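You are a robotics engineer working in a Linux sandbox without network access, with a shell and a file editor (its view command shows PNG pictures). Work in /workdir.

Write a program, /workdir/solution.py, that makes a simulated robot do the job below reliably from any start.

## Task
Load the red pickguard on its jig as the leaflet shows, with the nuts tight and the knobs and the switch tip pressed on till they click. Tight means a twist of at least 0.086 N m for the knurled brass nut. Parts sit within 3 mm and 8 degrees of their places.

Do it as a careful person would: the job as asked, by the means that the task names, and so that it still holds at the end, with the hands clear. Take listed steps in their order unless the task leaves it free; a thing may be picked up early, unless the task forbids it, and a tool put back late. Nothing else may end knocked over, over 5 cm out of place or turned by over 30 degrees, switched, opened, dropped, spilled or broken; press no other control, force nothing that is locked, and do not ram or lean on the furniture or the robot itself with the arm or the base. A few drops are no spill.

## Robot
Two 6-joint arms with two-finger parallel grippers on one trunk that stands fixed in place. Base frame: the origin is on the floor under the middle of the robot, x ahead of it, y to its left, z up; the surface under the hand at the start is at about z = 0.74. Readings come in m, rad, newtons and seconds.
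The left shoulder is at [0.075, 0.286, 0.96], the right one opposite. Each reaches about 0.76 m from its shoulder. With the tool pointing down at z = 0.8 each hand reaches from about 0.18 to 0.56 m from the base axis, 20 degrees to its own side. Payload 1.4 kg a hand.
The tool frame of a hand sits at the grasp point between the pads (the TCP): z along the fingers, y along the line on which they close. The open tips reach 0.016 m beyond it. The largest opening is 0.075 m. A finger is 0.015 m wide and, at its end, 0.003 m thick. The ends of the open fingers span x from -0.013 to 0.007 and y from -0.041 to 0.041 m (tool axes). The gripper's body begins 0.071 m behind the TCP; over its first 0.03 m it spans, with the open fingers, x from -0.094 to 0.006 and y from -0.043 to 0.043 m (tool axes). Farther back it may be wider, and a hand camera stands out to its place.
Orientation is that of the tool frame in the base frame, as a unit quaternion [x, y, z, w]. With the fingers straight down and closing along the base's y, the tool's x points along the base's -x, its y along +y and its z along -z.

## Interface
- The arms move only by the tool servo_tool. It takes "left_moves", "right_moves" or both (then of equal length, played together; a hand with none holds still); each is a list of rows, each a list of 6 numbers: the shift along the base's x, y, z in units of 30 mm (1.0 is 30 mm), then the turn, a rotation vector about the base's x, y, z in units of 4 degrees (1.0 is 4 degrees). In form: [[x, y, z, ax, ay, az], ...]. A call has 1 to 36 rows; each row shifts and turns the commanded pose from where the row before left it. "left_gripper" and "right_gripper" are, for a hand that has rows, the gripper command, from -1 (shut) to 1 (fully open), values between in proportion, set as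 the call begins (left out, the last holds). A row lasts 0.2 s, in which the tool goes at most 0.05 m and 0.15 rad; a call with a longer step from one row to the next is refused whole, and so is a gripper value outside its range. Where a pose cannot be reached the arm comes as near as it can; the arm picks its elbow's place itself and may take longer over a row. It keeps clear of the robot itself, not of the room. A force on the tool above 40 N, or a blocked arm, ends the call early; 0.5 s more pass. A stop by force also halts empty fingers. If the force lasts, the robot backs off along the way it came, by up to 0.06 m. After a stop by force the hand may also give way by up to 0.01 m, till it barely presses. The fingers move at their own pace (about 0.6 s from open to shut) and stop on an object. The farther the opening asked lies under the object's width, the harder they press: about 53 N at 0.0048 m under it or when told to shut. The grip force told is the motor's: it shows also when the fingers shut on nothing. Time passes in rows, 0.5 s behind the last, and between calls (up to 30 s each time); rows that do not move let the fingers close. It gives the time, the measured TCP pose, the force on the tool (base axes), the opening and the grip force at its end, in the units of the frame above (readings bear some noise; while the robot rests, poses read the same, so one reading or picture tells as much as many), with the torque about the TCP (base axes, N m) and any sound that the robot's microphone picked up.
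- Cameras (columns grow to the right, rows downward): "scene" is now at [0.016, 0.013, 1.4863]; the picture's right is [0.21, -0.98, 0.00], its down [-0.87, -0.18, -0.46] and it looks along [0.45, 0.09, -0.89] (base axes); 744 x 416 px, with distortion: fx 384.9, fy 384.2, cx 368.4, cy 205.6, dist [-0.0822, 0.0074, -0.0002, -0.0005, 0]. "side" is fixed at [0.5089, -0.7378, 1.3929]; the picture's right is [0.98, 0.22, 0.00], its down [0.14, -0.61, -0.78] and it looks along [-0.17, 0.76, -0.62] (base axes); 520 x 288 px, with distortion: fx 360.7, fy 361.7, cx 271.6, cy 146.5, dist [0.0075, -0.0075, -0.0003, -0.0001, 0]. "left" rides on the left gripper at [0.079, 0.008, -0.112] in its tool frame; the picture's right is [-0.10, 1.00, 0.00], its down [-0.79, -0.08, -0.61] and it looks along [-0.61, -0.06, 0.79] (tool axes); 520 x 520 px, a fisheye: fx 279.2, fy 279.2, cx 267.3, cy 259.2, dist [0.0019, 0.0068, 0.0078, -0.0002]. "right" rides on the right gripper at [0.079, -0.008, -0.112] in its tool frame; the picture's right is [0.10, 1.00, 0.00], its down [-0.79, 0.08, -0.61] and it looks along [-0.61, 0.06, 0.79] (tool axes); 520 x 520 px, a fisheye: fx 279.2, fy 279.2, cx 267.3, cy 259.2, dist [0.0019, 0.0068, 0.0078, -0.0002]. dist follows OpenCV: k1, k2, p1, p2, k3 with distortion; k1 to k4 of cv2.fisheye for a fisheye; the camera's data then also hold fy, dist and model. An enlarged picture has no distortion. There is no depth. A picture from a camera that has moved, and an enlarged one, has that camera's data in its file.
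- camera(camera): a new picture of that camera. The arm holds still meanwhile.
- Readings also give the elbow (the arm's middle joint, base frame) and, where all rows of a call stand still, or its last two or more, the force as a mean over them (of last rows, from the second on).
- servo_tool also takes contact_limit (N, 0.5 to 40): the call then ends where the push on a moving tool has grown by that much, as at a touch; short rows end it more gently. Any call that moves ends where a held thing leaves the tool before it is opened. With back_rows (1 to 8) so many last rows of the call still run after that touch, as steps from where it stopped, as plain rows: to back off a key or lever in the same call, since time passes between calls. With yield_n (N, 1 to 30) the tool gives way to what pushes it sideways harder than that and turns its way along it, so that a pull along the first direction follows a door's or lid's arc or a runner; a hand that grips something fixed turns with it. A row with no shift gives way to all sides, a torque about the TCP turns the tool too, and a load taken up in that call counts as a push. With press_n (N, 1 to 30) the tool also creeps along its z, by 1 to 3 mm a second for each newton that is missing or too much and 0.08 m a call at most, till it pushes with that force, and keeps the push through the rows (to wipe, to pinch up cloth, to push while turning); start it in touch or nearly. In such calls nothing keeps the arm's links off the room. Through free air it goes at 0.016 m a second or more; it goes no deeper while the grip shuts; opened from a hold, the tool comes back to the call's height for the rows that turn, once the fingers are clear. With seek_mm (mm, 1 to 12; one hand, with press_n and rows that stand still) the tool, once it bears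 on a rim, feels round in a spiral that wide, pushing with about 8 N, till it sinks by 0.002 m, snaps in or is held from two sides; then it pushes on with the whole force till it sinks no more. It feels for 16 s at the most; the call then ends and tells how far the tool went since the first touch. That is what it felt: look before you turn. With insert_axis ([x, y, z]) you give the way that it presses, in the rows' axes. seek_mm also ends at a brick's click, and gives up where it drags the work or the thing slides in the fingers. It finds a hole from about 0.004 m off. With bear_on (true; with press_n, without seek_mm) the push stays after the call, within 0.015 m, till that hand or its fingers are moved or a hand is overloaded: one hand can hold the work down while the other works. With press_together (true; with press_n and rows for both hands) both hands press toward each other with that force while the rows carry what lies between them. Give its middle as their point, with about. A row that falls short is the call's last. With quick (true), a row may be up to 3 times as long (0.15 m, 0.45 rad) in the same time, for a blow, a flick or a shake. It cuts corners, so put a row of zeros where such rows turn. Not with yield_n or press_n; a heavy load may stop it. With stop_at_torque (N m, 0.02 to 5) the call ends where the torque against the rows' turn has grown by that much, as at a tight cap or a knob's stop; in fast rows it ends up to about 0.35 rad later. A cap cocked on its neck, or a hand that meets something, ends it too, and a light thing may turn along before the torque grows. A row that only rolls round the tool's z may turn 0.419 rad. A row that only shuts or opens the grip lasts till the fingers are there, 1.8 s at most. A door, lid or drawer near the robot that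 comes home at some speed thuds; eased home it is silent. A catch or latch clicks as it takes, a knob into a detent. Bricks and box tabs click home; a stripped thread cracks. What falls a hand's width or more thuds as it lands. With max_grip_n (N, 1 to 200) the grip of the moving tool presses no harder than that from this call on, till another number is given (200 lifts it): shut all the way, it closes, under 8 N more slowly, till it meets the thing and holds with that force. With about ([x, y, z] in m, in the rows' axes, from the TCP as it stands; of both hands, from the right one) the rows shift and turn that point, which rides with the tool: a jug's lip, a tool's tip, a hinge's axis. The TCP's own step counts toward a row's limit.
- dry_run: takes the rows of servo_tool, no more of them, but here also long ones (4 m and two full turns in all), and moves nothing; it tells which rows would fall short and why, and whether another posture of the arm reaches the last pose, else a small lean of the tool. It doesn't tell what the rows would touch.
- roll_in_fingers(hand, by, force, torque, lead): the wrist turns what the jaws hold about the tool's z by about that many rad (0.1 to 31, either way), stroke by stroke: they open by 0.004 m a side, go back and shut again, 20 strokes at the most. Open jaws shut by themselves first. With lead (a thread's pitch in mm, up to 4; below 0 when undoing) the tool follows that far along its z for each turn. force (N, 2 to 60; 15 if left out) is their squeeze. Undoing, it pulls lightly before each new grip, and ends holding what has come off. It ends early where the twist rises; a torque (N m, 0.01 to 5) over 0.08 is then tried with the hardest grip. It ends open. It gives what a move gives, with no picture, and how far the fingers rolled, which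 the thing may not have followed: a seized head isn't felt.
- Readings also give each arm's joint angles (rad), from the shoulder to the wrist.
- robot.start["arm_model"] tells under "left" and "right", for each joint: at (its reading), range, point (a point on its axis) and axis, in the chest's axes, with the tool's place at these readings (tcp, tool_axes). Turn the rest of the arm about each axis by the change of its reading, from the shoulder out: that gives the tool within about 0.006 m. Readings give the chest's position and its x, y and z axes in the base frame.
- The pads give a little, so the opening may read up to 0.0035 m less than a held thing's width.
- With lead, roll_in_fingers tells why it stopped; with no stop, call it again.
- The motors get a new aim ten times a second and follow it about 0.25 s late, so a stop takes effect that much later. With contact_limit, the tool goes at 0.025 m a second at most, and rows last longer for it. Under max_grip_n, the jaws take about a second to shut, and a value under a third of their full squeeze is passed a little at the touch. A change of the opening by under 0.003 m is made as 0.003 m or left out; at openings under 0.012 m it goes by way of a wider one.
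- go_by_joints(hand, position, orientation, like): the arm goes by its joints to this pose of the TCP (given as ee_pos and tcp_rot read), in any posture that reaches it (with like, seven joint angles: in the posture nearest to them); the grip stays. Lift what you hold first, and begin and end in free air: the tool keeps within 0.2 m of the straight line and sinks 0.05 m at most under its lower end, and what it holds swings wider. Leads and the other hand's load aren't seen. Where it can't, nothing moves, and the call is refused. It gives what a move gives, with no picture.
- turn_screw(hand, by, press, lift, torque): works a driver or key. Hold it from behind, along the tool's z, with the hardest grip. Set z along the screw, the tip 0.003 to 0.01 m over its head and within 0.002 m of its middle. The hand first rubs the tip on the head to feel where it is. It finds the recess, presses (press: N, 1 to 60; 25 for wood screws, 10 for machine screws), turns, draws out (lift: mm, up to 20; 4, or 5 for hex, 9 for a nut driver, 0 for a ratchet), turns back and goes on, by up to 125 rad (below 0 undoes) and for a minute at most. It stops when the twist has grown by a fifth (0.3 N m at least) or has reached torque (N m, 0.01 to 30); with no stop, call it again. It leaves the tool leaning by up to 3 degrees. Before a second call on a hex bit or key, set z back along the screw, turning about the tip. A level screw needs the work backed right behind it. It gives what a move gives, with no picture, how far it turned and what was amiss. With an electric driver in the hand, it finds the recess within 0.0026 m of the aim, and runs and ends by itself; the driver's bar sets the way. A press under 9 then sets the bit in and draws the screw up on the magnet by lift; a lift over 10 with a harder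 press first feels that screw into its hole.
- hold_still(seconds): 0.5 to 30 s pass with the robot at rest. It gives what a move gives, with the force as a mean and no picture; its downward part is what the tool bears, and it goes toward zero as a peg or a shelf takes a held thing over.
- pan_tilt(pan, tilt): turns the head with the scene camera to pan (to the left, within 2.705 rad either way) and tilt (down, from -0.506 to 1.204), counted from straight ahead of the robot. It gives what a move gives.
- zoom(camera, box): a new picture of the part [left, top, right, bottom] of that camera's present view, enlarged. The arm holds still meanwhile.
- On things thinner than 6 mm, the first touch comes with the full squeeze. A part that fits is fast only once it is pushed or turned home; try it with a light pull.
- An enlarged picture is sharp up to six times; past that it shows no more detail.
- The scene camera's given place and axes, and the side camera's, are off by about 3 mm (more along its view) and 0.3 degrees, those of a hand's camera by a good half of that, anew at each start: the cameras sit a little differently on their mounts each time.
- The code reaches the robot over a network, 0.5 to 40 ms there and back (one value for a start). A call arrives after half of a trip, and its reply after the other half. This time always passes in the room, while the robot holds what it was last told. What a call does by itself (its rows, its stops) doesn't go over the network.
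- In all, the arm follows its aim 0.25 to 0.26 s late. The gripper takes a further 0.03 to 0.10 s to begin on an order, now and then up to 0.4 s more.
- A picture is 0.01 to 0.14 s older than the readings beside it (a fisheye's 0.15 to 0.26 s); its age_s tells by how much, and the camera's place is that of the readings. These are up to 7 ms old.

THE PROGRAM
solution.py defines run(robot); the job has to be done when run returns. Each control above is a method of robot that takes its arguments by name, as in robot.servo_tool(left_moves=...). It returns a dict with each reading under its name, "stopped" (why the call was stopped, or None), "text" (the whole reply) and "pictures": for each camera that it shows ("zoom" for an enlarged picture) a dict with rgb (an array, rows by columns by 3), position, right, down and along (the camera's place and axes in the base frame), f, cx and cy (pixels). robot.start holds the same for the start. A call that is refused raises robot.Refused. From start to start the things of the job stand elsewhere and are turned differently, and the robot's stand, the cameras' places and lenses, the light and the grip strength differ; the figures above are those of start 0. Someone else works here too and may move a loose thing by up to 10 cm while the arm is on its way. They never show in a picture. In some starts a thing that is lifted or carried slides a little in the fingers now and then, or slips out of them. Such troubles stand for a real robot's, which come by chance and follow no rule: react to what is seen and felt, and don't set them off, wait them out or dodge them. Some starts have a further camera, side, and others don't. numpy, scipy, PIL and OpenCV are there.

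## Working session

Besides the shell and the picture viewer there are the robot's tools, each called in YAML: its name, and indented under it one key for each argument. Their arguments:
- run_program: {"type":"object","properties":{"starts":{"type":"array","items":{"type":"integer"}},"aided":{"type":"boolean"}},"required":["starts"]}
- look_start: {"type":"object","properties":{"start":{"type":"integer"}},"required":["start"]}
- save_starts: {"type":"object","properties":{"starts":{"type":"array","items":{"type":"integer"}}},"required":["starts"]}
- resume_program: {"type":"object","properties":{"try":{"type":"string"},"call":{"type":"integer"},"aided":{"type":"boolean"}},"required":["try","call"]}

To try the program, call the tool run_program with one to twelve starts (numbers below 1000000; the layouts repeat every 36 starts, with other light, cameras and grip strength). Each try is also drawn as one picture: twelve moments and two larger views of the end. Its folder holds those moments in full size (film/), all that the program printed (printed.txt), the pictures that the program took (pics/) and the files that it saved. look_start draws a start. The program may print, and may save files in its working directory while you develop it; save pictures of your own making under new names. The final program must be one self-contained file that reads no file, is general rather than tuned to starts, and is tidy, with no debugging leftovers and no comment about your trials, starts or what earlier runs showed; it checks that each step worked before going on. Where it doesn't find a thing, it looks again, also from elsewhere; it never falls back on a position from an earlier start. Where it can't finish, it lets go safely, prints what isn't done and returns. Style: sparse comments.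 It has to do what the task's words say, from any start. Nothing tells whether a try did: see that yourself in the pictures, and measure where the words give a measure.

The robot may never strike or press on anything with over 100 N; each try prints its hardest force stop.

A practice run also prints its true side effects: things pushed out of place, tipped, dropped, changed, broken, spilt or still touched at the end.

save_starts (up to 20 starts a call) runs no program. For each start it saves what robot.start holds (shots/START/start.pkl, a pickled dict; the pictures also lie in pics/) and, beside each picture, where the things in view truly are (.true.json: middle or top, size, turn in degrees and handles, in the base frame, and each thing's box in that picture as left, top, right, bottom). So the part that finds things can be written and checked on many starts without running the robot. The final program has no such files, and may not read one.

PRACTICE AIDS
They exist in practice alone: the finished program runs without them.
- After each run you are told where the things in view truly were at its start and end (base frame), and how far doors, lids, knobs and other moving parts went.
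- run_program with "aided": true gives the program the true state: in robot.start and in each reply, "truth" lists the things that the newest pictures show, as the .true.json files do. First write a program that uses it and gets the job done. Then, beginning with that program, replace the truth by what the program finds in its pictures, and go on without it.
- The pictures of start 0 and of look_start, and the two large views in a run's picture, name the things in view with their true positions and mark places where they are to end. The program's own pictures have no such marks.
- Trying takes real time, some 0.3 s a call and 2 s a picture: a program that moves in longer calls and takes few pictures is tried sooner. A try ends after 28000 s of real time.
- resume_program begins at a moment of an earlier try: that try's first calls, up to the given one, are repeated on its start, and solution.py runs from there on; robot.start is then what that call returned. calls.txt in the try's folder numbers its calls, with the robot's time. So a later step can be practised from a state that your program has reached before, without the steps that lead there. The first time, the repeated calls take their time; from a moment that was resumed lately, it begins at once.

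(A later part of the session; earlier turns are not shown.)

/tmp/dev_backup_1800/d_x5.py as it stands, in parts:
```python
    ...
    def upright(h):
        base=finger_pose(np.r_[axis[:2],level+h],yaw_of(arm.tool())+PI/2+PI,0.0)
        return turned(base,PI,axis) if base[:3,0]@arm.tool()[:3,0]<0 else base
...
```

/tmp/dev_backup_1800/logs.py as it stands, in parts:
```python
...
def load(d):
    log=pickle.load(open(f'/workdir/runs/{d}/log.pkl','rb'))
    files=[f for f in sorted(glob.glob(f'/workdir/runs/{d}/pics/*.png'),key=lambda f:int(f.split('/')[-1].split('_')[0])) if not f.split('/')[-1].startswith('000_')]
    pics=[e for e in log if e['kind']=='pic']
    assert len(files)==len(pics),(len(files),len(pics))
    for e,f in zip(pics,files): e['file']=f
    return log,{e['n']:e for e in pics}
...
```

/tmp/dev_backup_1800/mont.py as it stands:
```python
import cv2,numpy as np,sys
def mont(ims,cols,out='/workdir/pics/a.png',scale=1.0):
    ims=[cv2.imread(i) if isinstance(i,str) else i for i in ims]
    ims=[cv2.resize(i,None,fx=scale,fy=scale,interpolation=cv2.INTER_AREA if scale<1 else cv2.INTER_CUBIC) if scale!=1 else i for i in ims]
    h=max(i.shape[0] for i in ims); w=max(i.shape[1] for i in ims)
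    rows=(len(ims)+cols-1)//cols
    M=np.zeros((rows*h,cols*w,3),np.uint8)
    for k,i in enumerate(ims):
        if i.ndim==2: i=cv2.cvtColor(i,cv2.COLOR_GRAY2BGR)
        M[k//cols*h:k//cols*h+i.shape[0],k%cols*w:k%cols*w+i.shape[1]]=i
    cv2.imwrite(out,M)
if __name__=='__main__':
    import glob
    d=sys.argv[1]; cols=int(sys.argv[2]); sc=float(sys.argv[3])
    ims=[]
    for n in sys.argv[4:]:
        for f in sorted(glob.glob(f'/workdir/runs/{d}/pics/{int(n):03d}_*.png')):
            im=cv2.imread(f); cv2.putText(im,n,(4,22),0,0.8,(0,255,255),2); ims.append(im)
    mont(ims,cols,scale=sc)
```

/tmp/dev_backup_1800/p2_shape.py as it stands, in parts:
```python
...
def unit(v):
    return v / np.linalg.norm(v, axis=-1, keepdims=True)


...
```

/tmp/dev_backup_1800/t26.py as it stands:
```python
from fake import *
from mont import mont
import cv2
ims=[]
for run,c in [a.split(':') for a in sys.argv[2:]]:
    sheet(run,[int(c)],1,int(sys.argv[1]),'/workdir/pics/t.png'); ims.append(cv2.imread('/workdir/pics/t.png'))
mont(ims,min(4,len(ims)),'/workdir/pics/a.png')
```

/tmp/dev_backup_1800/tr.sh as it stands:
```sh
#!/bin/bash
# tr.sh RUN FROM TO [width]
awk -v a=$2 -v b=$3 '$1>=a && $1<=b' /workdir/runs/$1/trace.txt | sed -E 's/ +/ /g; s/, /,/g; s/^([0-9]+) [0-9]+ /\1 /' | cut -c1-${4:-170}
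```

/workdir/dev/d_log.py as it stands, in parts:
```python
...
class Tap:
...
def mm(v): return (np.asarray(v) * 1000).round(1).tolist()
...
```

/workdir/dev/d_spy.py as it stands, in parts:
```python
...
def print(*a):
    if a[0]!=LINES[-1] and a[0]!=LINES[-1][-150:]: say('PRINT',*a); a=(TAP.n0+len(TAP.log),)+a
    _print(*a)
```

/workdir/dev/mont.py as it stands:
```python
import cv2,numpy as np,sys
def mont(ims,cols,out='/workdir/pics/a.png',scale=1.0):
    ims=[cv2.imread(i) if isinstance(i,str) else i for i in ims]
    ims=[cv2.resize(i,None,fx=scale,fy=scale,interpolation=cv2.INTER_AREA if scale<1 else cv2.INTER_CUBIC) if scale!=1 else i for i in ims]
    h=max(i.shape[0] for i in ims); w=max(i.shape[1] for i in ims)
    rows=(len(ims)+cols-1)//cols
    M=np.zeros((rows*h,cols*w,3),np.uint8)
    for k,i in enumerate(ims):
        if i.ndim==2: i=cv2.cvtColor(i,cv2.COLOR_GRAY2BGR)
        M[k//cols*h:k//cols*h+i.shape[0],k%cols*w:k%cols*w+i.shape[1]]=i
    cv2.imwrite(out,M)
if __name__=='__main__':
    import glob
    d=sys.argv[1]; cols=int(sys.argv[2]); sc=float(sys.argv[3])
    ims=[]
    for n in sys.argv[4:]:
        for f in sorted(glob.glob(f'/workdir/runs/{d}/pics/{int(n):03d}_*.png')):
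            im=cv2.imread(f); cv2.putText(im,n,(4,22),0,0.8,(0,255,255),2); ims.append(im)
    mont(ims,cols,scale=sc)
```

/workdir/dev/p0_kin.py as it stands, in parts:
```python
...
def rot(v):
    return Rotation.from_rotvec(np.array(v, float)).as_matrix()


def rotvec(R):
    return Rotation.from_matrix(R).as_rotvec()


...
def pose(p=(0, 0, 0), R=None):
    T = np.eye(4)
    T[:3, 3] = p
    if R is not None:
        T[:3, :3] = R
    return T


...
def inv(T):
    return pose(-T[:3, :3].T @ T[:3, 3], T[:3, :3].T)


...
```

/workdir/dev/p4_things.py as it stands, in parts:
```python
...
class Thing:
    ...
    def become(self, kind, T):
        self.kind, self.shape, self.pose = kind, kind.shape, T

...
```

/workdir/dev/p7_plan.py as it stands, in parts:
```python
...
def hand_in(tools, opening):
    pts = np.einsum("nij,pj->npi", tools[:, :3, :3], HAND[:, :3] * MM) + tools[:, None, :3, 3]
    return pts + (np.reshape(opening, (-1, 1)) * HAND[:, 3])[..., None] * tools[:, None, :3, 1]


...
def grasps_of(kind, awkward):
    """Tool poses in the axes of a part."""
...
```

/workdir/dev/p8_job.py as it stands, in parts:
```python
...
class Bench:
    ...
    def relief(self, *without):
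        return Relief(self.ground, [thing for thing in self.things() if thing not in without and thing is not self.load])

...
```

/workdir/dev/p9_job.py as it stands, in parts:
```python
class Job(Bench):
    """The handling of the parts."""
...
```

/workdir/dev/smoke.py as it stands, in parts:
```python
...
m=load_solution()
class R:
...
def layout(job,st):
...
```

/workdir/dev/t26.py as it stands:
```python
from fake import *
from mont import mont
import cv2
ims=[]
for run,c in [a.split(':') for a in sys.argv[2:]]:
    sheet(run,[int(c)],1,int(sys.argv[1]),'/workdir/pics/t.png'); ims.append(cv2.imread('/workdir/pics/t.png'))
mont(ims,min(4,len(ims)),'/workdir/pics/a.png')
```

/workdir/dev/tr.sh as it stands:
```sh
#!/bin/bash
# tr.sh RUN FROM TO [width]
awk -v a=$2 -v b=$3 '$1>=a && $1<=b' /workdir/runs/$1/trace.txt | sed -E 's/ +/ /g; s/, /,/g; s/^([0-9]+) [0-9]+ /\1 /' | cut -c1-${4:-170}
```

run_program:
  starts: [0,2,6,11,17]

```text
start 0: the program ran to its end; ended at 308 s after 130 calls; force stops 0; side effects: none; picture: runs/032_start0/film.png
truly, at the start (base frame, m): red pickguard middle [0.336, 0.334, 0.763], turned -89.0 degrees; bare single coil middle [0.489, -0.122, 0.749], turned -69.0 degrees; cream coil cover middle [0.674, -0.242, 0.749], turned 7.0 degrees; new potentiometer middle [0.387, -0.071, 0.758], turned 92.0 degrees; bare single coil middle [0.433, -0.094, 0.749], turned -97.0 degrees; cream coil cover middle [0.468, -0.241, 0.749], turned -102.0 degrees; new potentiometer middle [0.18, -0.272, 0.758], turned -175.0 degrees; bare single coil middle [0.295, -0.294, 0.749], turned 91.0 degrees; cream coil cover middle [0.355, -0.145, 0.749], turned -92.0 degrees; new potentiometer middle [0.402, -0.261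, 0.758], turned -156.0 degrees; green blade switch middle [0.195, 0.403, 0.763], turned -89.0 degrees; knurled brass nut middle [0.251, -0.253, 0.742], turned -164.0 degrees; chrome dome knob middle [0.316, -0.182, 0.749], turned -19.0 degrees; knurled brass nut middle [0.194, -0.032, 0.742], turned 162.0 degrees; chrome dome knob middle [0.25, -0.186, 0.749], turned -86.0 degrees; knurled brass nut middle [0.17, -0.149, 0.742], turned 170.0 degrees
truly, at the end (base frame, m): red pickguard middle [0.336, 0.334, 0.763], turned -89.0 degrees; bare single coil middle [0.489, -0.122, 0.749], turned -69.0 degrees; cream coil cover middle [0.674, -0.242, 0.749], turned 7.0 degrees; new potentiometer middle [0.387, -0.071, 0.758], turned 92.0 degrees; bare single coil middle [0.433, -0.094, 0.749], turned -97.0 degrees; cream coil cover middle [0.468, -0.241, 0.749], turned -102.0 degrees; new potentiometer middle [0.18, -0.272, 0.758], turned -175.0 degrees; bare single coil middle [0.295, -0.294, 0.749], turned 91.0 degrees; cream coil cover middle [0.384, -0.144, 0.749], turned -92.0 degrees; new potentiometer middle [0.402, -0.261, 0.758], turned -156.0 degrees; green blade switch middle [0.195, 0.403, 0.763], turned -89.0 degrees; knurled brass nut middle [0.251, -0.253, 0.742], turned -164.0 degrees; chrome dome knob middle [0.316, -0.182, 0.749], turned -19.0 degrees; knurled brass nut middle [0.194, -0.032, 0.742], turned 162.0 degrees; chrome dome knob middle [0.25, -0.186, 0.749], turned -86.0 degrees; knurled brass nut middle [0.17, -0.149, 0.742], turned 170.0 degrees
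106   now switch tip
106 stands switch tip
108 FAILED nut the nut is not where it was
120 across [353.3, -143.4]
129   to [381.6, -144.2]
130 308 real 273 cpu 80

start 2: the program ran to its end; ended at 306 s after 119 calls; force stops 0; side effects: none; picture: runs/032_start2/film.png
truly, at the start (base frame, m): red pickguard middle [0.461, 0.425, 0.763], turned -85.0 degrees; bare single coil middle [0.565, 0.009, 0.749], turned -112.0 degrees; cream coil cover middle [0.74, -0.095, 0.749], turned 71.0 degrees; new potentiometer middle [0.275, 0.084, 0.758], turned -39.0 degrees; bare single coil middle [0.545, -0.102, 0.749], turned 164.0 degrees; cream coil cover middle [0.395, -0.191, 0.749], turned 0.0 degrees; new potentiometer middle [0.66, -0.087, 0.758], turned -77.0 degrees; bare single coil middle [0.482, -0.004, 0.749], turned -87.0 degrees; cream coil cover middle [0.534, -0.186, 0.749], turned 167.0 degrees; new potentiometer middle [0.362, -0.04, 0.758], turned 126.0 degrees; green blade switch middle [0.315, 0.485, 0.763], turned -85.0 degrees; knurled brass nut middle [0.425, 0.028, 0.742], turned -96.0 degrees; chrome dome knob middle [0.451, -0.078, 0.749], turned -75.0 degrees; knurled brass nut middle [0.288, 0.19, 0.742], turned 142.0 degrees; chrome dome knob middle [0.352, -0.098, 0.749], turned 168.0 degrees; knurled brass nut middle [0.381, 0.005, 0.742], turned -125.0 degrees
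truly, at the end (base frame, m): red pickguard middle [0.461, 0.425, 0.763], turned -85.0 degrees; bare single coil middle [0.565, 0.009, 0.749], turned -112.0 degrees; cream coil cover middle [0.698, -0.119, 0.749], turned 70.0 degrees; new potentiometer middle [0.275, 0.084, 0.758], turned -39.0 degrees; bare single coil middle [0.545, -0.102, 0.749], turned 164.0 degrees; cream coil cover middle [0.397, -0.219, 0.749], turned 1.0 degrees; new potentiometer middle [0.66, -0.087, 0.758], turned -77.0 degrees; bare single coil middle [0.482, -0.004, 0.749], turned -87.0 degrees; cream coil cover middle [0.534, -0.186, 0.749], turned 167.0 degrees; new potentiometer middle [0.362, -0.04, 0.758], turned 126.0 degrees; green blade switch middle [0.315, 0.485, 0.763], turned -85.0 degrees; chrome dome knob middle [0.451, -0.078, 0.749], turned -75.0 degrees; knurled brass nut middle [0.288, 0.19, 0.742], turned 142.0 degrees; chrome dome knob middle [0.352, -0.098, 0.749], turned 168.0 degrees; knurled brass nut middle [0.381, 0.005, 0.742], turned -125.0 degrees; chrome dome knob middle [0.425, -0.144, 0.749], turned 152.0 degrees
55 slide cover [739.7, -95.5]
67 FAILED slide the cover is not where it was
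78   to [641.2, -149.7]
96   now switch tip
96 stands switch tip
98 FAILED nut the nut is out of reach
108 across [394.4, -189.9]
118   to [395.2, -220.1]
119 306 real 307 cpu 85

start 6: the program ran to its end; ended at 255 s after 96 calls; force stops 0; side effects: none; picture: runs/032_start6/film.png
truly, at the start (base frame, m): red pickguard middle [0.422, 0.332, 0.763], turned -90.0 degrees; bare single coil middle [0.538, -0.105, 0.749], turned -90.0 degrees; cream coil cover middle [0.623, -0.239, 0.749], turned -86.0 degrees; new potentiometer middle [0.353, -0.122, 0.758], turned 93.0 degrees; bare single coil middle [0.571, -0.225, 0.749], turned -115.0 degrees; cream coil cover middle [0.487, -0.245, 0.749], turned -109.0 degrees; new potentiometer middle [0.384, -0.293, 0.758], turned 117.0 degrees; bare single coil middle [0.46, -0.121, 0.749], turned 29.0 degrees; cream coil cover middle [0.314, -0.289, 0.749], turned 105.0 degrees; new potentiometer middle [0.281, -0.044, 0.758], turned 49.0 degrees; green blade switch middle [0.216, 0.121, 0.763], turned -69.0 degrees; knurled brass nut middle [0.384, -0.215, 0.742], turned -79.0 degrees; chrome dome knob middle [0.418, -0.232, 0.749], turned -14.0 degrees; knurled brass nut middle [0.214, -0.066, 0.742], turned 53.0 degrees; chrome dome knob middle [0.315, -0.181, 0.749], turned -102.0 degrees; knurled brass nut middle [0.433, -0.188, 0.742], turned 137.0 degrees
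truly, at the end (base frame, m): red pickguard middle [0.422, 0.332, 0.763], turned -90.0 degrees; bare single coil middle [0.538, -0.105, 0.749], turned -90.0 degrees; cream coil cover middle [0.623, -0.239, 0.749], turned -86.0 degrees; new potentiometer middle [0.353, -0.122, 0.758], turned 93.0 degrees; bare single coil middle [0.571, -0.225, 0.749], turned -115.0 degrees; cream coil cover middle [0.487, -0.245, 0.749], turned -109.0 degrees; new potentiometer middle [0.384, -0.293, 0.758], turned 117.0 degrees; bare single coil middle [0.46, -0.121, 0.749], turned 29.0 degrees; cream coil cover middle [0.331, -0.281, 0.749], turned 103.0 degrees; new potentiometer middle [0.281, -0.044, 0.758], turned 49.0 degrees; green blade switch middle [0.216, 0.121, 0.763], turned -69.0 degrees; knurled brass nut middle [0.384, -0.215, 0.742], turned -79.0 degrees; chrome dome knob middle [0.418, -0.232, 0.749], turned -14.0 degrees; knurled brass nut middle [0.214, -0.066, 0.742], turned 53.0 degrees; chrome dome knob middle [0.315, -0.181, 0.749], turned -102.0 degrees; knurled brass nut middle [0.433, -0.188, 0.742], turned 137.0 degrees
58 slide switch tip [259.8, 93.5]
66   to [182.9, 0.5]
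68 stands switch tip
70 FAILED nut the nut is out of reach
81 across [314.4, -283.6]
95   to [331.6, -277.1]
96 255 real 259 cpu 88

start 11: the program ran to its end; ended at 339 s after 139 calls; force stops 0; side effects: none; picture: runs/032_start11/film.png
truly, at the start (base frame, m): red pickguard middle [0.436, 0.378, 0.763], turned -89.0 degrees; bare single coil middle [0.535, -0.015, 0.749], turned -26.0 degrees; cream coil cover middle [0.602, -0.132, 0.749], turned 6.0 degrees; new potentiometer middle [0.232, 0.159, 0.758], turned 31.0 degrees; bare single coil middle [0.501, -0.202, 0.749], turned -141.0 degrees; cream coil cover middle [0.395, -0.071, 0.749], turned -19.0 degrees; new potentiometer middle [0.235, 0.07, 0.758], turned 34.0 degrees; bare single coil middle [0.602, -0.21, 0.749], turned -78.0 degrees; cream coil cover middle [0.422, -0.219, 0.749], turned -82.0 degrees; new potentiometer middle [0.716, -0.118, 0.758], turned -111.0 degrees; green blade switch middle [0.257, 0.311, 0.763], turned 64.0 degrees; knurled brass nut middle [0.469, -0.093, 0.742], turned -36.0 degrees; chrome dome knob middle [0.377, -0.149, 0.749], turned 151.0 degrees; knurled brass nut middle [0.237, 0.225, 0.742], turned 139.0 degrees; chrome dome knob middle [0.209, -0.145, 0.749], turned -103.0 degrees; knurled brass nut middle [0.345, -0.188, 0.742], turned -77.0 degrees
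truly, at the end (base frame, m): red pickguard middle [0.436, 0.378, 0.763], turned -89.0 degrees; bare single coil middle [0.535, -0.015, 0.749], turned -26.0 degrees; cream coil cover middle [0.602, -0.132, 0.749], turned 6.0 degrees; new potentiometer middle [0.232, 0.159, 0.758], turned 31.0 degrees; bare single coil middle [0.501, -0.202, 0.749], turned -141.0 degrees; cream coil cover middle [0.377, -0.104, 0.749], turned -37.0 degrees; new potentiometer middle [0.235, 0.07, 0.758], turned 34.0 degrees; bare single coil middle [0.599, -0.211, 0.749], turned -79.0 degrees; cream coil cover middle [0.422, -0.219, 0.749], turned -82.0 degrees; new potentiometer middle [0.716, -0.118, 0.758], turned -111.0 degrees; green blade switch middle [0.257, 0.311, 0.763], turned 64.0 degrees; knurled brass nut middle [0.469, -0.093, 0.742], turned -36.0 degrees; chrome dome knob middle [0.377, -0.149, 0.749], turned 151.0 degrees; knurled brass nut middle [0.237, 0.225, 0.742], turned 139.0 degrees; chrome dome knob middle [0.209, -0.145, 0.749], turned -103.0 degrees; knurled brass nut middle [0.345, -0.188, 0.742], turned -77.0 degrees
57 slide coil [601.3, -211.9]
68 FAILED slide the coil is not where it was
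81   to [553.1, -222.6]
113   now switch tip
113 stands switch tip
116 FAILED nut the nut is out of reach
128 across [394.6, -72.5]
138   to [376.2, -106.0]
139 339 real 336 cpu 100

start 17: the program ran to its end; ended at 334 s after 139 calls; force stops 0; side effects: none; picture: runs/032_start17/film.png
truly, at the start (base frame, m): red pickguard middle [0.522, 0.432, 0.763], turned -90.0 degrees; bare single coil middle [0.651, -0.033, 0.749], turned -96.0 degrees; cream coil cover middle [0.644, -0.161, 0.749], turned -113.0 degrees; new potentiometer middle [0.531, -0.139, 0.758], turned -131.0 degrees; bare single coil middle [0.576, -0.045, 0.749], turned -5.0 degrees; cream coil cover middle [0.577, -0.169, 0.749], turned -88.0 degrees; new potentiometer middle [0.459, 0.019, 0.758], turned -45.0 degrees; bare single coil middle [0.777, -0.084, 0.749], turned 121.0 degrees; cream coil cover middle [0.472, -0.177, 0.749], turned 73.0 degrees; new potentiometer middle [0.579, 0.017, 0.758], turned 59.0 degrees; green blade switch middle [0.343, 0.502, 0.763], turned 96.0 degrees; knurled brass nut middle [0.322, -0.141, 0.742], turned 20.0 degrees; chrome dome knob middle [0.313, -0.052, 0.749], turned 47.0 degrees; chrome dome knob middle [0.433, -0.113, 0.749], turned -94.0 degrees; knurled brass nut middle [0.407, 0.028, 0.742], turned -18.0 degrees; chrome dome knob middle [0.431, -0.072, 0.749], turned -27.0 degrees
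truly, at the end (base frame, m): red pickguard middle [0.522, 0.432, 0.763], turned -90.0 degrees; bare single coil middle [0.651, -0.033, 0.749], turned -96.0 degrees; cream coil cover middle [0.568, -0.18, 0.749], turned -114.0 degrees; new potentiometer middle [0.527, -0.137, 0.758], turned -129.0 degrees; bare single coil middle [0.576, -0.045, 0.749], turned -5.0 degrees; cream coil cover middle [0.538, -0.18, 0.749], turned -89.0 degrees; new potentiometer middle [0.459, 0.019, 0.758], turned -45.0 degrees; bare single coil middle [0.775, -0.084, 0.749], turned 123.0 degrees; cream coil cover middle [0.446, -0.17, 0.749], turned 73.0 degrees; new potentiometer middle [0.579, 0.017, 0.758], turned 59.0 degrees; green blade switch middle [0.343, 0.502, 0.763], turned 96.0 degrees; knurled brass nut middle [0.322, -0.141, 0.742], turned 20.0 degrees; chrome dome knob middle [0.313, -0.052, 0.749], turned 47.0 degrees; chrome dome knob middle [0.433, -0.113, 0.749], turned -94.0 degrees; knurled brass nut middle [0.407, 0.028, 0.742], turned -18.0 degrees; chrome dome knob middle [0.431, -0.072, 0.749], turned -27.0 degrees
53 slide coil [775.0, -84.0]
69 FAILED slide the coil is not where it was
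79   to [674.8, -112.2]
113   now switch tip
113 stands switch tip
115 FAILED nut the nut is out of reach
125 across [469.8, -175.9]
138   to [442.1, -168.5]
139 334 real 319 cpu 92
```

```bash
cd /workdir/dev && ./tr.sh 032_start11 58 69 130 | grep -v "fit match" | head -12; ./tr.sh 032_start17 54 70 130 | grep -v "fit match"| head; python - <<'EOF'
import pickle,numpy as np
for r,a,b in (('032_start11',60,67),('032_start17',58,68),('032_start2',58,66)):
    d=pickle.load(open(f'../runs/{r}/log.pkl','rb'))
    print(r,[(i+1,n[:4],len(k.get('right_moves',[])),np.round(x.get('right_ee_pos',[0]),4).tolist(),x.get('right_ft_force')) for i,(n,k,x) in enumerate(d['log']) if a<i+1<b and n!='zoom'][-5:])
EOF
python t26.py 400 032_start11:60 032_start17:55 032_start2:57 032_start6:66 032_start0:108 032_start0:106
```

```text
60 move (1) [-1.6,-0.0,-1.2] [0.2,0.2,0.0]
63 settle (3) err 0.4 at [-0.2,0.3,0.3] [0.3,-0.4,-0.0]
66 move (1) [-1.4,-0.1,-1.8] [-0.1,0.3,0.0]
68 PRINT FAILED slide the coil is not where it was
57 move (1) [-1.0,-0.0,0.3] [0.1,-0.3,0.1]
63 settle (6) err 1.6 at [1.3,0.9,4.4] [1.0,-2.8,0.1]
66 move (1) [-1.2,-0.2,-0.7] [-0.1,0.3,-0.0]
69 PRINT FAILED slide the coil is not where it was
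032_start11 [(62, 'serv', 1, [0.6085, -0.222, 0.7845], [1.5, 0.2, -0.5]), (63, 'serv', 1, [0.608, -0.2219, 0.7865], [0.5, 0.3, 0.5]), (64, 'serv', 4, [0.6067, -0.2227, 0.7828], [-0.3, -0.4, 0.8]), (65, 'serv', 11, [0.5598, -0.2355, 0.7705], [0.9, 0.6, -1.0]), (66, 'serv', 5, [0.5589, -0.2354, 0.7976], [0.3, 0.5, -0.6])]
032_start17 [(63, 'serv', 1, [0.7529, -0.0703, 0.775], [-0.8, -0.5, 0.9]), (64, 'serv', 4, [0.7519, -0.0714, 0.768], [1.4, 0.9, 1.7]), (65, 'serv', 26, [0.6485, -0.0971, 0.7549], [1.3, 0.1, 1.2]), (66, 'serv', 5, [0.6484, -0.0985, 0.7831], [1.5, 0.2, -0.8]), (67, 'serv', 36, [0.6175, -0.1081, 0.8678], [-2.3, -1.0, -1.1])]
032_start2 [(61, 'serv', 1, [0.7226, -0.1163, 0.7747], [-3.7, -1.2, 0.2]), (62, 'serv', 4, [0.7203, -0.1165, 0.7706], [-0.9, -0.4, 1.3]), (63, 'serv', 26, [0.6239, -0.1696, 0.7533], [0.7, 1.1, -0.6]), (64, 'serv', 5, [0.622, -0.1705, 0.78], [1.5, 1.6, -0.5]), (65, 'serv', 36, [0.5923, -0.1388, 0.8789], [-2.2, -2.3, 0.6])]
```

View /workdir/pics/a.png

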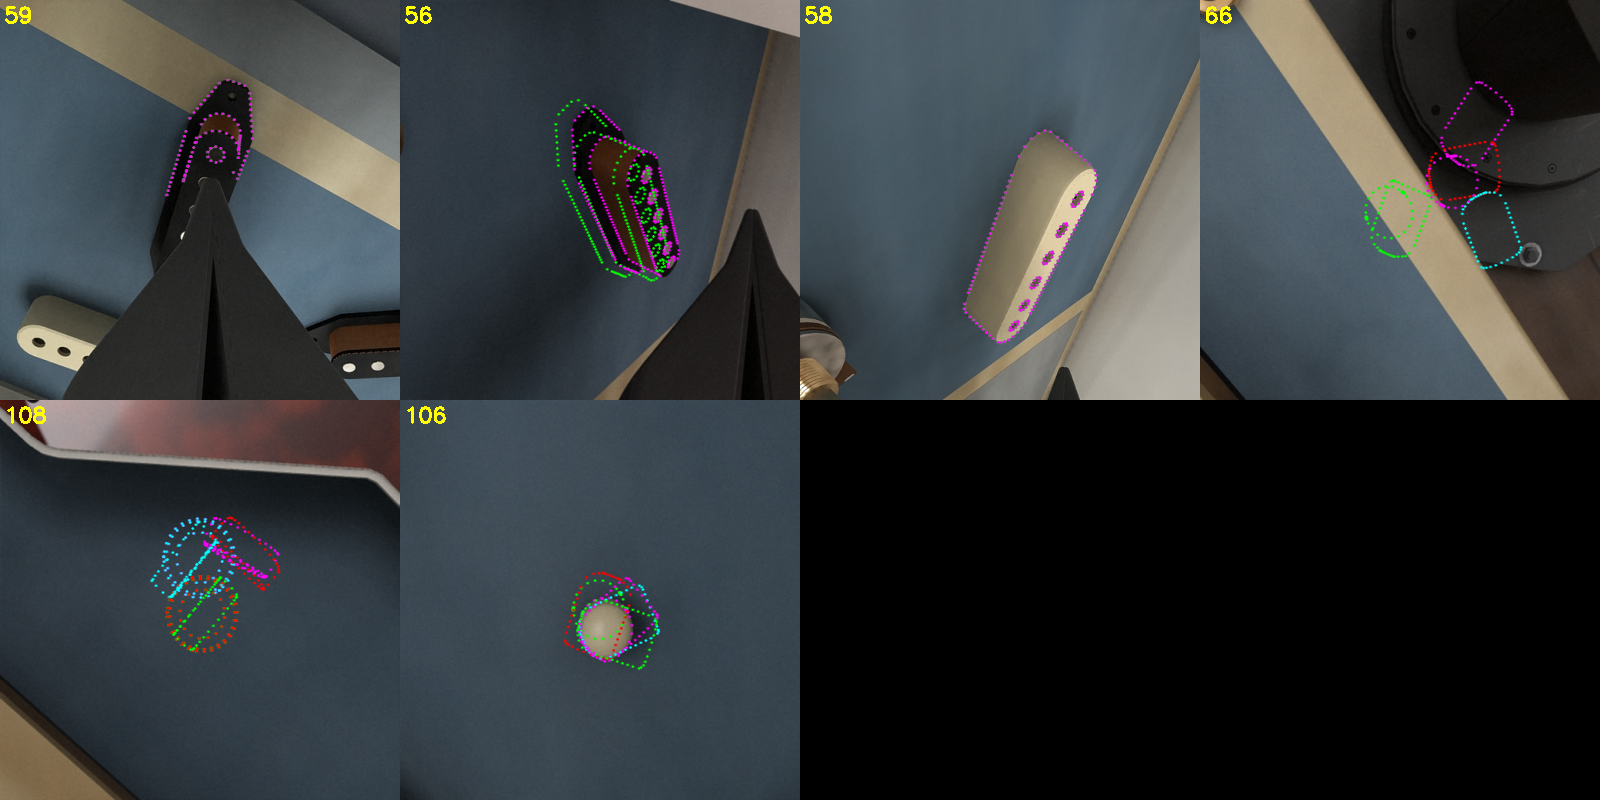

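```bash
cd /workdir/dev && ./tr.sh 032_start6 58 68 130 | head -22 | awk 'NR<4 || !/fit match/'; grep -h "fit match" ../runs/032_start6/trace.txt | awk '$1==66 {printf "%s ", $6}'; echo; python - <<'EOF'
import pickle,numpy as np
for r in ('032_start0','032_start2','032_start6','032_start11','032_start17'):
    d=pickle.load(open(f'../runs/{r}/log.pkl','rb')); L=d['log']; k0=max(d['saved'])
    for i in range(k0,len(L)-2):
        n,k,x=L[i]; s='right' if 'right_moves' in k else 'left'
        if len(k.get(s+'_moves',[]))==4 and len(L[i+1][1].get(s+'_moves',[]))>7: print(r,i,np.round(np.subtract(L[i+1][2][s+'_ee_pos'],x[s+'_ee_pos'])*1000,1),x[s+'_ft_force'],L[i+1][2][s+'_ft_force'])
EOF
cat > t40.py <<'EOF'
from smoke import *
st=2; m.TAP=m.Tap(R(st)); job=m.Job(m.TAP); layout(job,st)
t=[t for t in job.loose if t.name=='nut'][0]; t.become(m.NUT_UPSIDE_DOWN,m.pose(t.pose[:3,3])); rel=job.relief(t)
for kind in (m.NUT_UPSIDE_DOWN,m.NUT_ON_EDGE):
  G=m.grasps_of(kind,True); 
  for T in G.poses:
    out=[]
    for tilt in np.radians([0,-8,8,-15,15]):
        Rm=m.rot(tilt*m.unit(m.rotvec(kind.rest[:3,:3]))); goal=m.pose((0.45,-0.2,m.TABLE))@m.pose((0,0,-(kind.upright.shape.corners@Rm[2]).min()-0.0015),Rm)@m.inv(kind.rest)
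        out.append((m.hand_in((goal@T)[None],0.029)[0,:,2]-0.05*np.maximum(m.HAND_FAR-0.012,0)).min()-m.TABLE)
    st0=(m.hand_in(T[None],0.029)[0,:,2]-0.05*np.maximum(m.HAND_FAR-0.012,0)).min()
    if max(out)>-0.006 and T[1,1]>0: print(kind.name[:12],'lean %.0f'%np.degrees(np.arcsin(-T[2,0])),m.mm(T[0,3]),m.mm(st0),m.mm(out))
  for T in G.poses:
    pass
EOF
python t40.py | head -40
```

```text
58 fit fit_mounted sup 0.82 n 401 [-0.0,0.4,0.1] [-0.2,-0.0,-0.0]
58 calibrate (0) 0.90 [7,12,3,-24,-33,27,-3,8,0,-3,-26,1,-1,-1,3,4,2,0,0,1,0,7,12,0]
58 look_round (0) pickgua(425,338,761|-0) coil(539,-100,740|90) coil(461,-116,740|28) coil(572,-220,740|65) cover(488,-240,740|71)
58 PRINT slide switch tip [259.8,93.5]
58 TEST slide
61 move (1) [-0.1,-0.4,-1.5] [-0.0,-0.0,-0.1]
61 settle (0) err 0.4 at [-0.1,-0.4,0.5] [-0.0,-0.0,-0.1]
64 move (1) [0.4,-0.3,-0.3] [-0.3,0.2,0.0]
66 inspect (2) lying switch tip [182.9,0.5,739.7] 18
66 slide (8) SLID
66 PRINT to [182.9,0.5]
66 TEST tip
0.08 0.38 0.28 0.27 0.09 0.37 
032_start0 124 [33.3 -1.  -0.1] [0.5, 0.6, 3.7] [-1.5, 0.7, 3.0]
032_start2 113 [  2.1 -36.8   0. ] [-1.9, 0.8, 2.7] [1.2, 2.1, 2.1]
032_start6 90 [37.3 11.4  0.4] [1.3, -0.5, 4.5] [-0.3, -0.2, 1.7]
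032_start11 133 [-24.8 -39.3  -6.6] [0.0, 0.3, 2.6] [0.6, 1.2, 0.1]
032_start17 133 [-33.9  10.5   0.6] [0.1, -0.3, 1.3] [1.5, -0.3, 2.8]
lying lying  lean -30 2.4 0.6 [-28.4, -48.7, -7.1, -65.8, -4.2]
lying lying  lean -30 4.4 0.6 [-26.4, -46.7, -5.2, -63.9, -2.3]
lying lying  lean -22 5.5 0.6 [-44.0, -63.4, -23.2, -79.6, -4.8]
lying nut lean -30 5.9 0.6 [-29.9, -48.8, -8.6, -64.7, -5.5]
lying nut lean -30 7.4 0.6 [-28.4, -47.3, -7.1, -63.3, -4.1]
```

```bash
cd /workdir/dev && sed -i 's/if max(out)>-0.006 and T\[1,1\]>0/if max(out)>-0.004 and T[1,1]<0/' t40.py && python t40.py | head -30; grep -n "merit" t22.py | head -3; sed -n 1,14p t22.py | cut -c1-220
```

```text
lying lying  lean 42 5.9 0.6 [-31.0, -46.2, -14.7, -58.8, -0.4]
lying lying  lean 50 7.5 0.6 [-15.3, -31.1, 0.4, -44.6, 1.2]
lying lying  lean 55 7.9 -9.3 [-5.9, -21.9, 0.2, -35.7, 1.2]
lying lying  lean 59 8.6 -19.6 [-0.6, -13.9, 0.6, -27.9, 1.6]
lying lying  lean 42 3.9 0.6 [-33.0, -48.1, -16.7, -60.8, -2.3]
lying lying  lean 50 5.5 0.6 [-17.3, -33.1, -1.6, -46.5, -0.7]
lying lying  lean 55 5.9 -9.3 [-7.9, -23.9, -1.8, -37.6, -0.8]
lying lying  lean 59 6.6 -19.6 [-2.6, -15.9, -1.4, -29.8, -0.4]
lying lying  lean 42 7.9 0.6 [-29.0, -44.2, -12.8, -56.9, 1.6]
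lying lying  lean 50 9.5 0.6 [-13.3, -29.2, 2.3, -42.6, 3.2]
lying lying  lean 55 9.9 -9.3 [-3.9, -19.9, 2.2, -33.7, 3.1]
lying lying  lean 59 10.6 -19.6 [1.4, -11.9, 2.5, -26.0, 3.5]
lying nut lean 50 7.5 0.6 [-20.3, -34.7, -4.5, -46.8, -3.4]
lying nut lean 55 7.9 -9.3 [-10.9, -25.5, -4.7, -37.9, -3.5]
lying nut lean 59 8.6 -19.6 [-5.6, -17.5, -4.3, -30.2, -3.1]
lying nut lean 42 7.9 0.6 [-34.0, -47.7, -17.6, -59.1, -3.1]
lying nut lean 50 9.5 0.6 [-18.3, -32.7, -2.5, -44.9, -1.5]
lying nut lean 55 9.9 -9.3 [-8.9, -23.5, -2.7, -36.0, -1.6]
lying nut lean 59 10.6 -19.6 [-3.6, -15.5, -2.3, -28.2, -1.2]
lying nut lean 42 9.4 0.6 [-32.5, -46.3, -16.1, -57.7, -1.7]
lying nut lean 50 11.0 0.6 [-16.8, -31.2, -1.0, -43.4, -0.0]
lying nut lean 55 11.4 -9.3 [-7.4, -22.0, -1.2, -34.5, -0.1]
lying nut lean 59 12.1 -19.6 [-2.1, -14.0, -0.8, -26.8, 0.3]
lying nut lean 42 10.9 0.6 [-31.0, -44.8, -14.6, -56.2, -0.2]
lying nut lean 50 12.5 0.6 [-15.3, -29.7, 0.4, -42.0, 1.4]
lying nut lean 55 12.9 -9.3 [-5.9, -20.5, 0.3, -33.1, 1.3]
lying nut lean 59 13.6 -19.6 [-0.6, -12.5, 0.6, -25.3, 1.7]
20:    print(st,' '.join('%s%.1f'%(t.name[-3:],t.merit) for t in job.loose[1:]),job.missing(),bad or ''); ims.append(im)
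# offline survey on logged runs: python t22.py 029 0 5 13
from fake import *
from mont import mont
from t2 import truth
m=load_solution(); ims=[]
def surveyed(run):
    R=Replay(run); m.TAP=m.Tap(R); m.LINES.append(''); job=m.Job(m.TAP)
    for arm in job.arms: arm.follow(m.eased(arm.q,m.PARKED[arm.side],arm.side))
    job.find_jig(); keep=[]; bv=job.bench_views; job.bench_views=lambda:(keep.append(bv()),keep[0])[1]; job.survey(); del job.bench_views
    return job,keep[0]
if __name__=='__main__':
  for st in sys.argv[2:]:
    job,views=surveyed(f'{sys.argv[1]}_start{st}'); f=m.level_view(views,m.TABLE,job.low-0.03,job.high+[0,0.02],0.001); im=f.rgb[:,:,::-1].copy()
    for t in job.loose:
```

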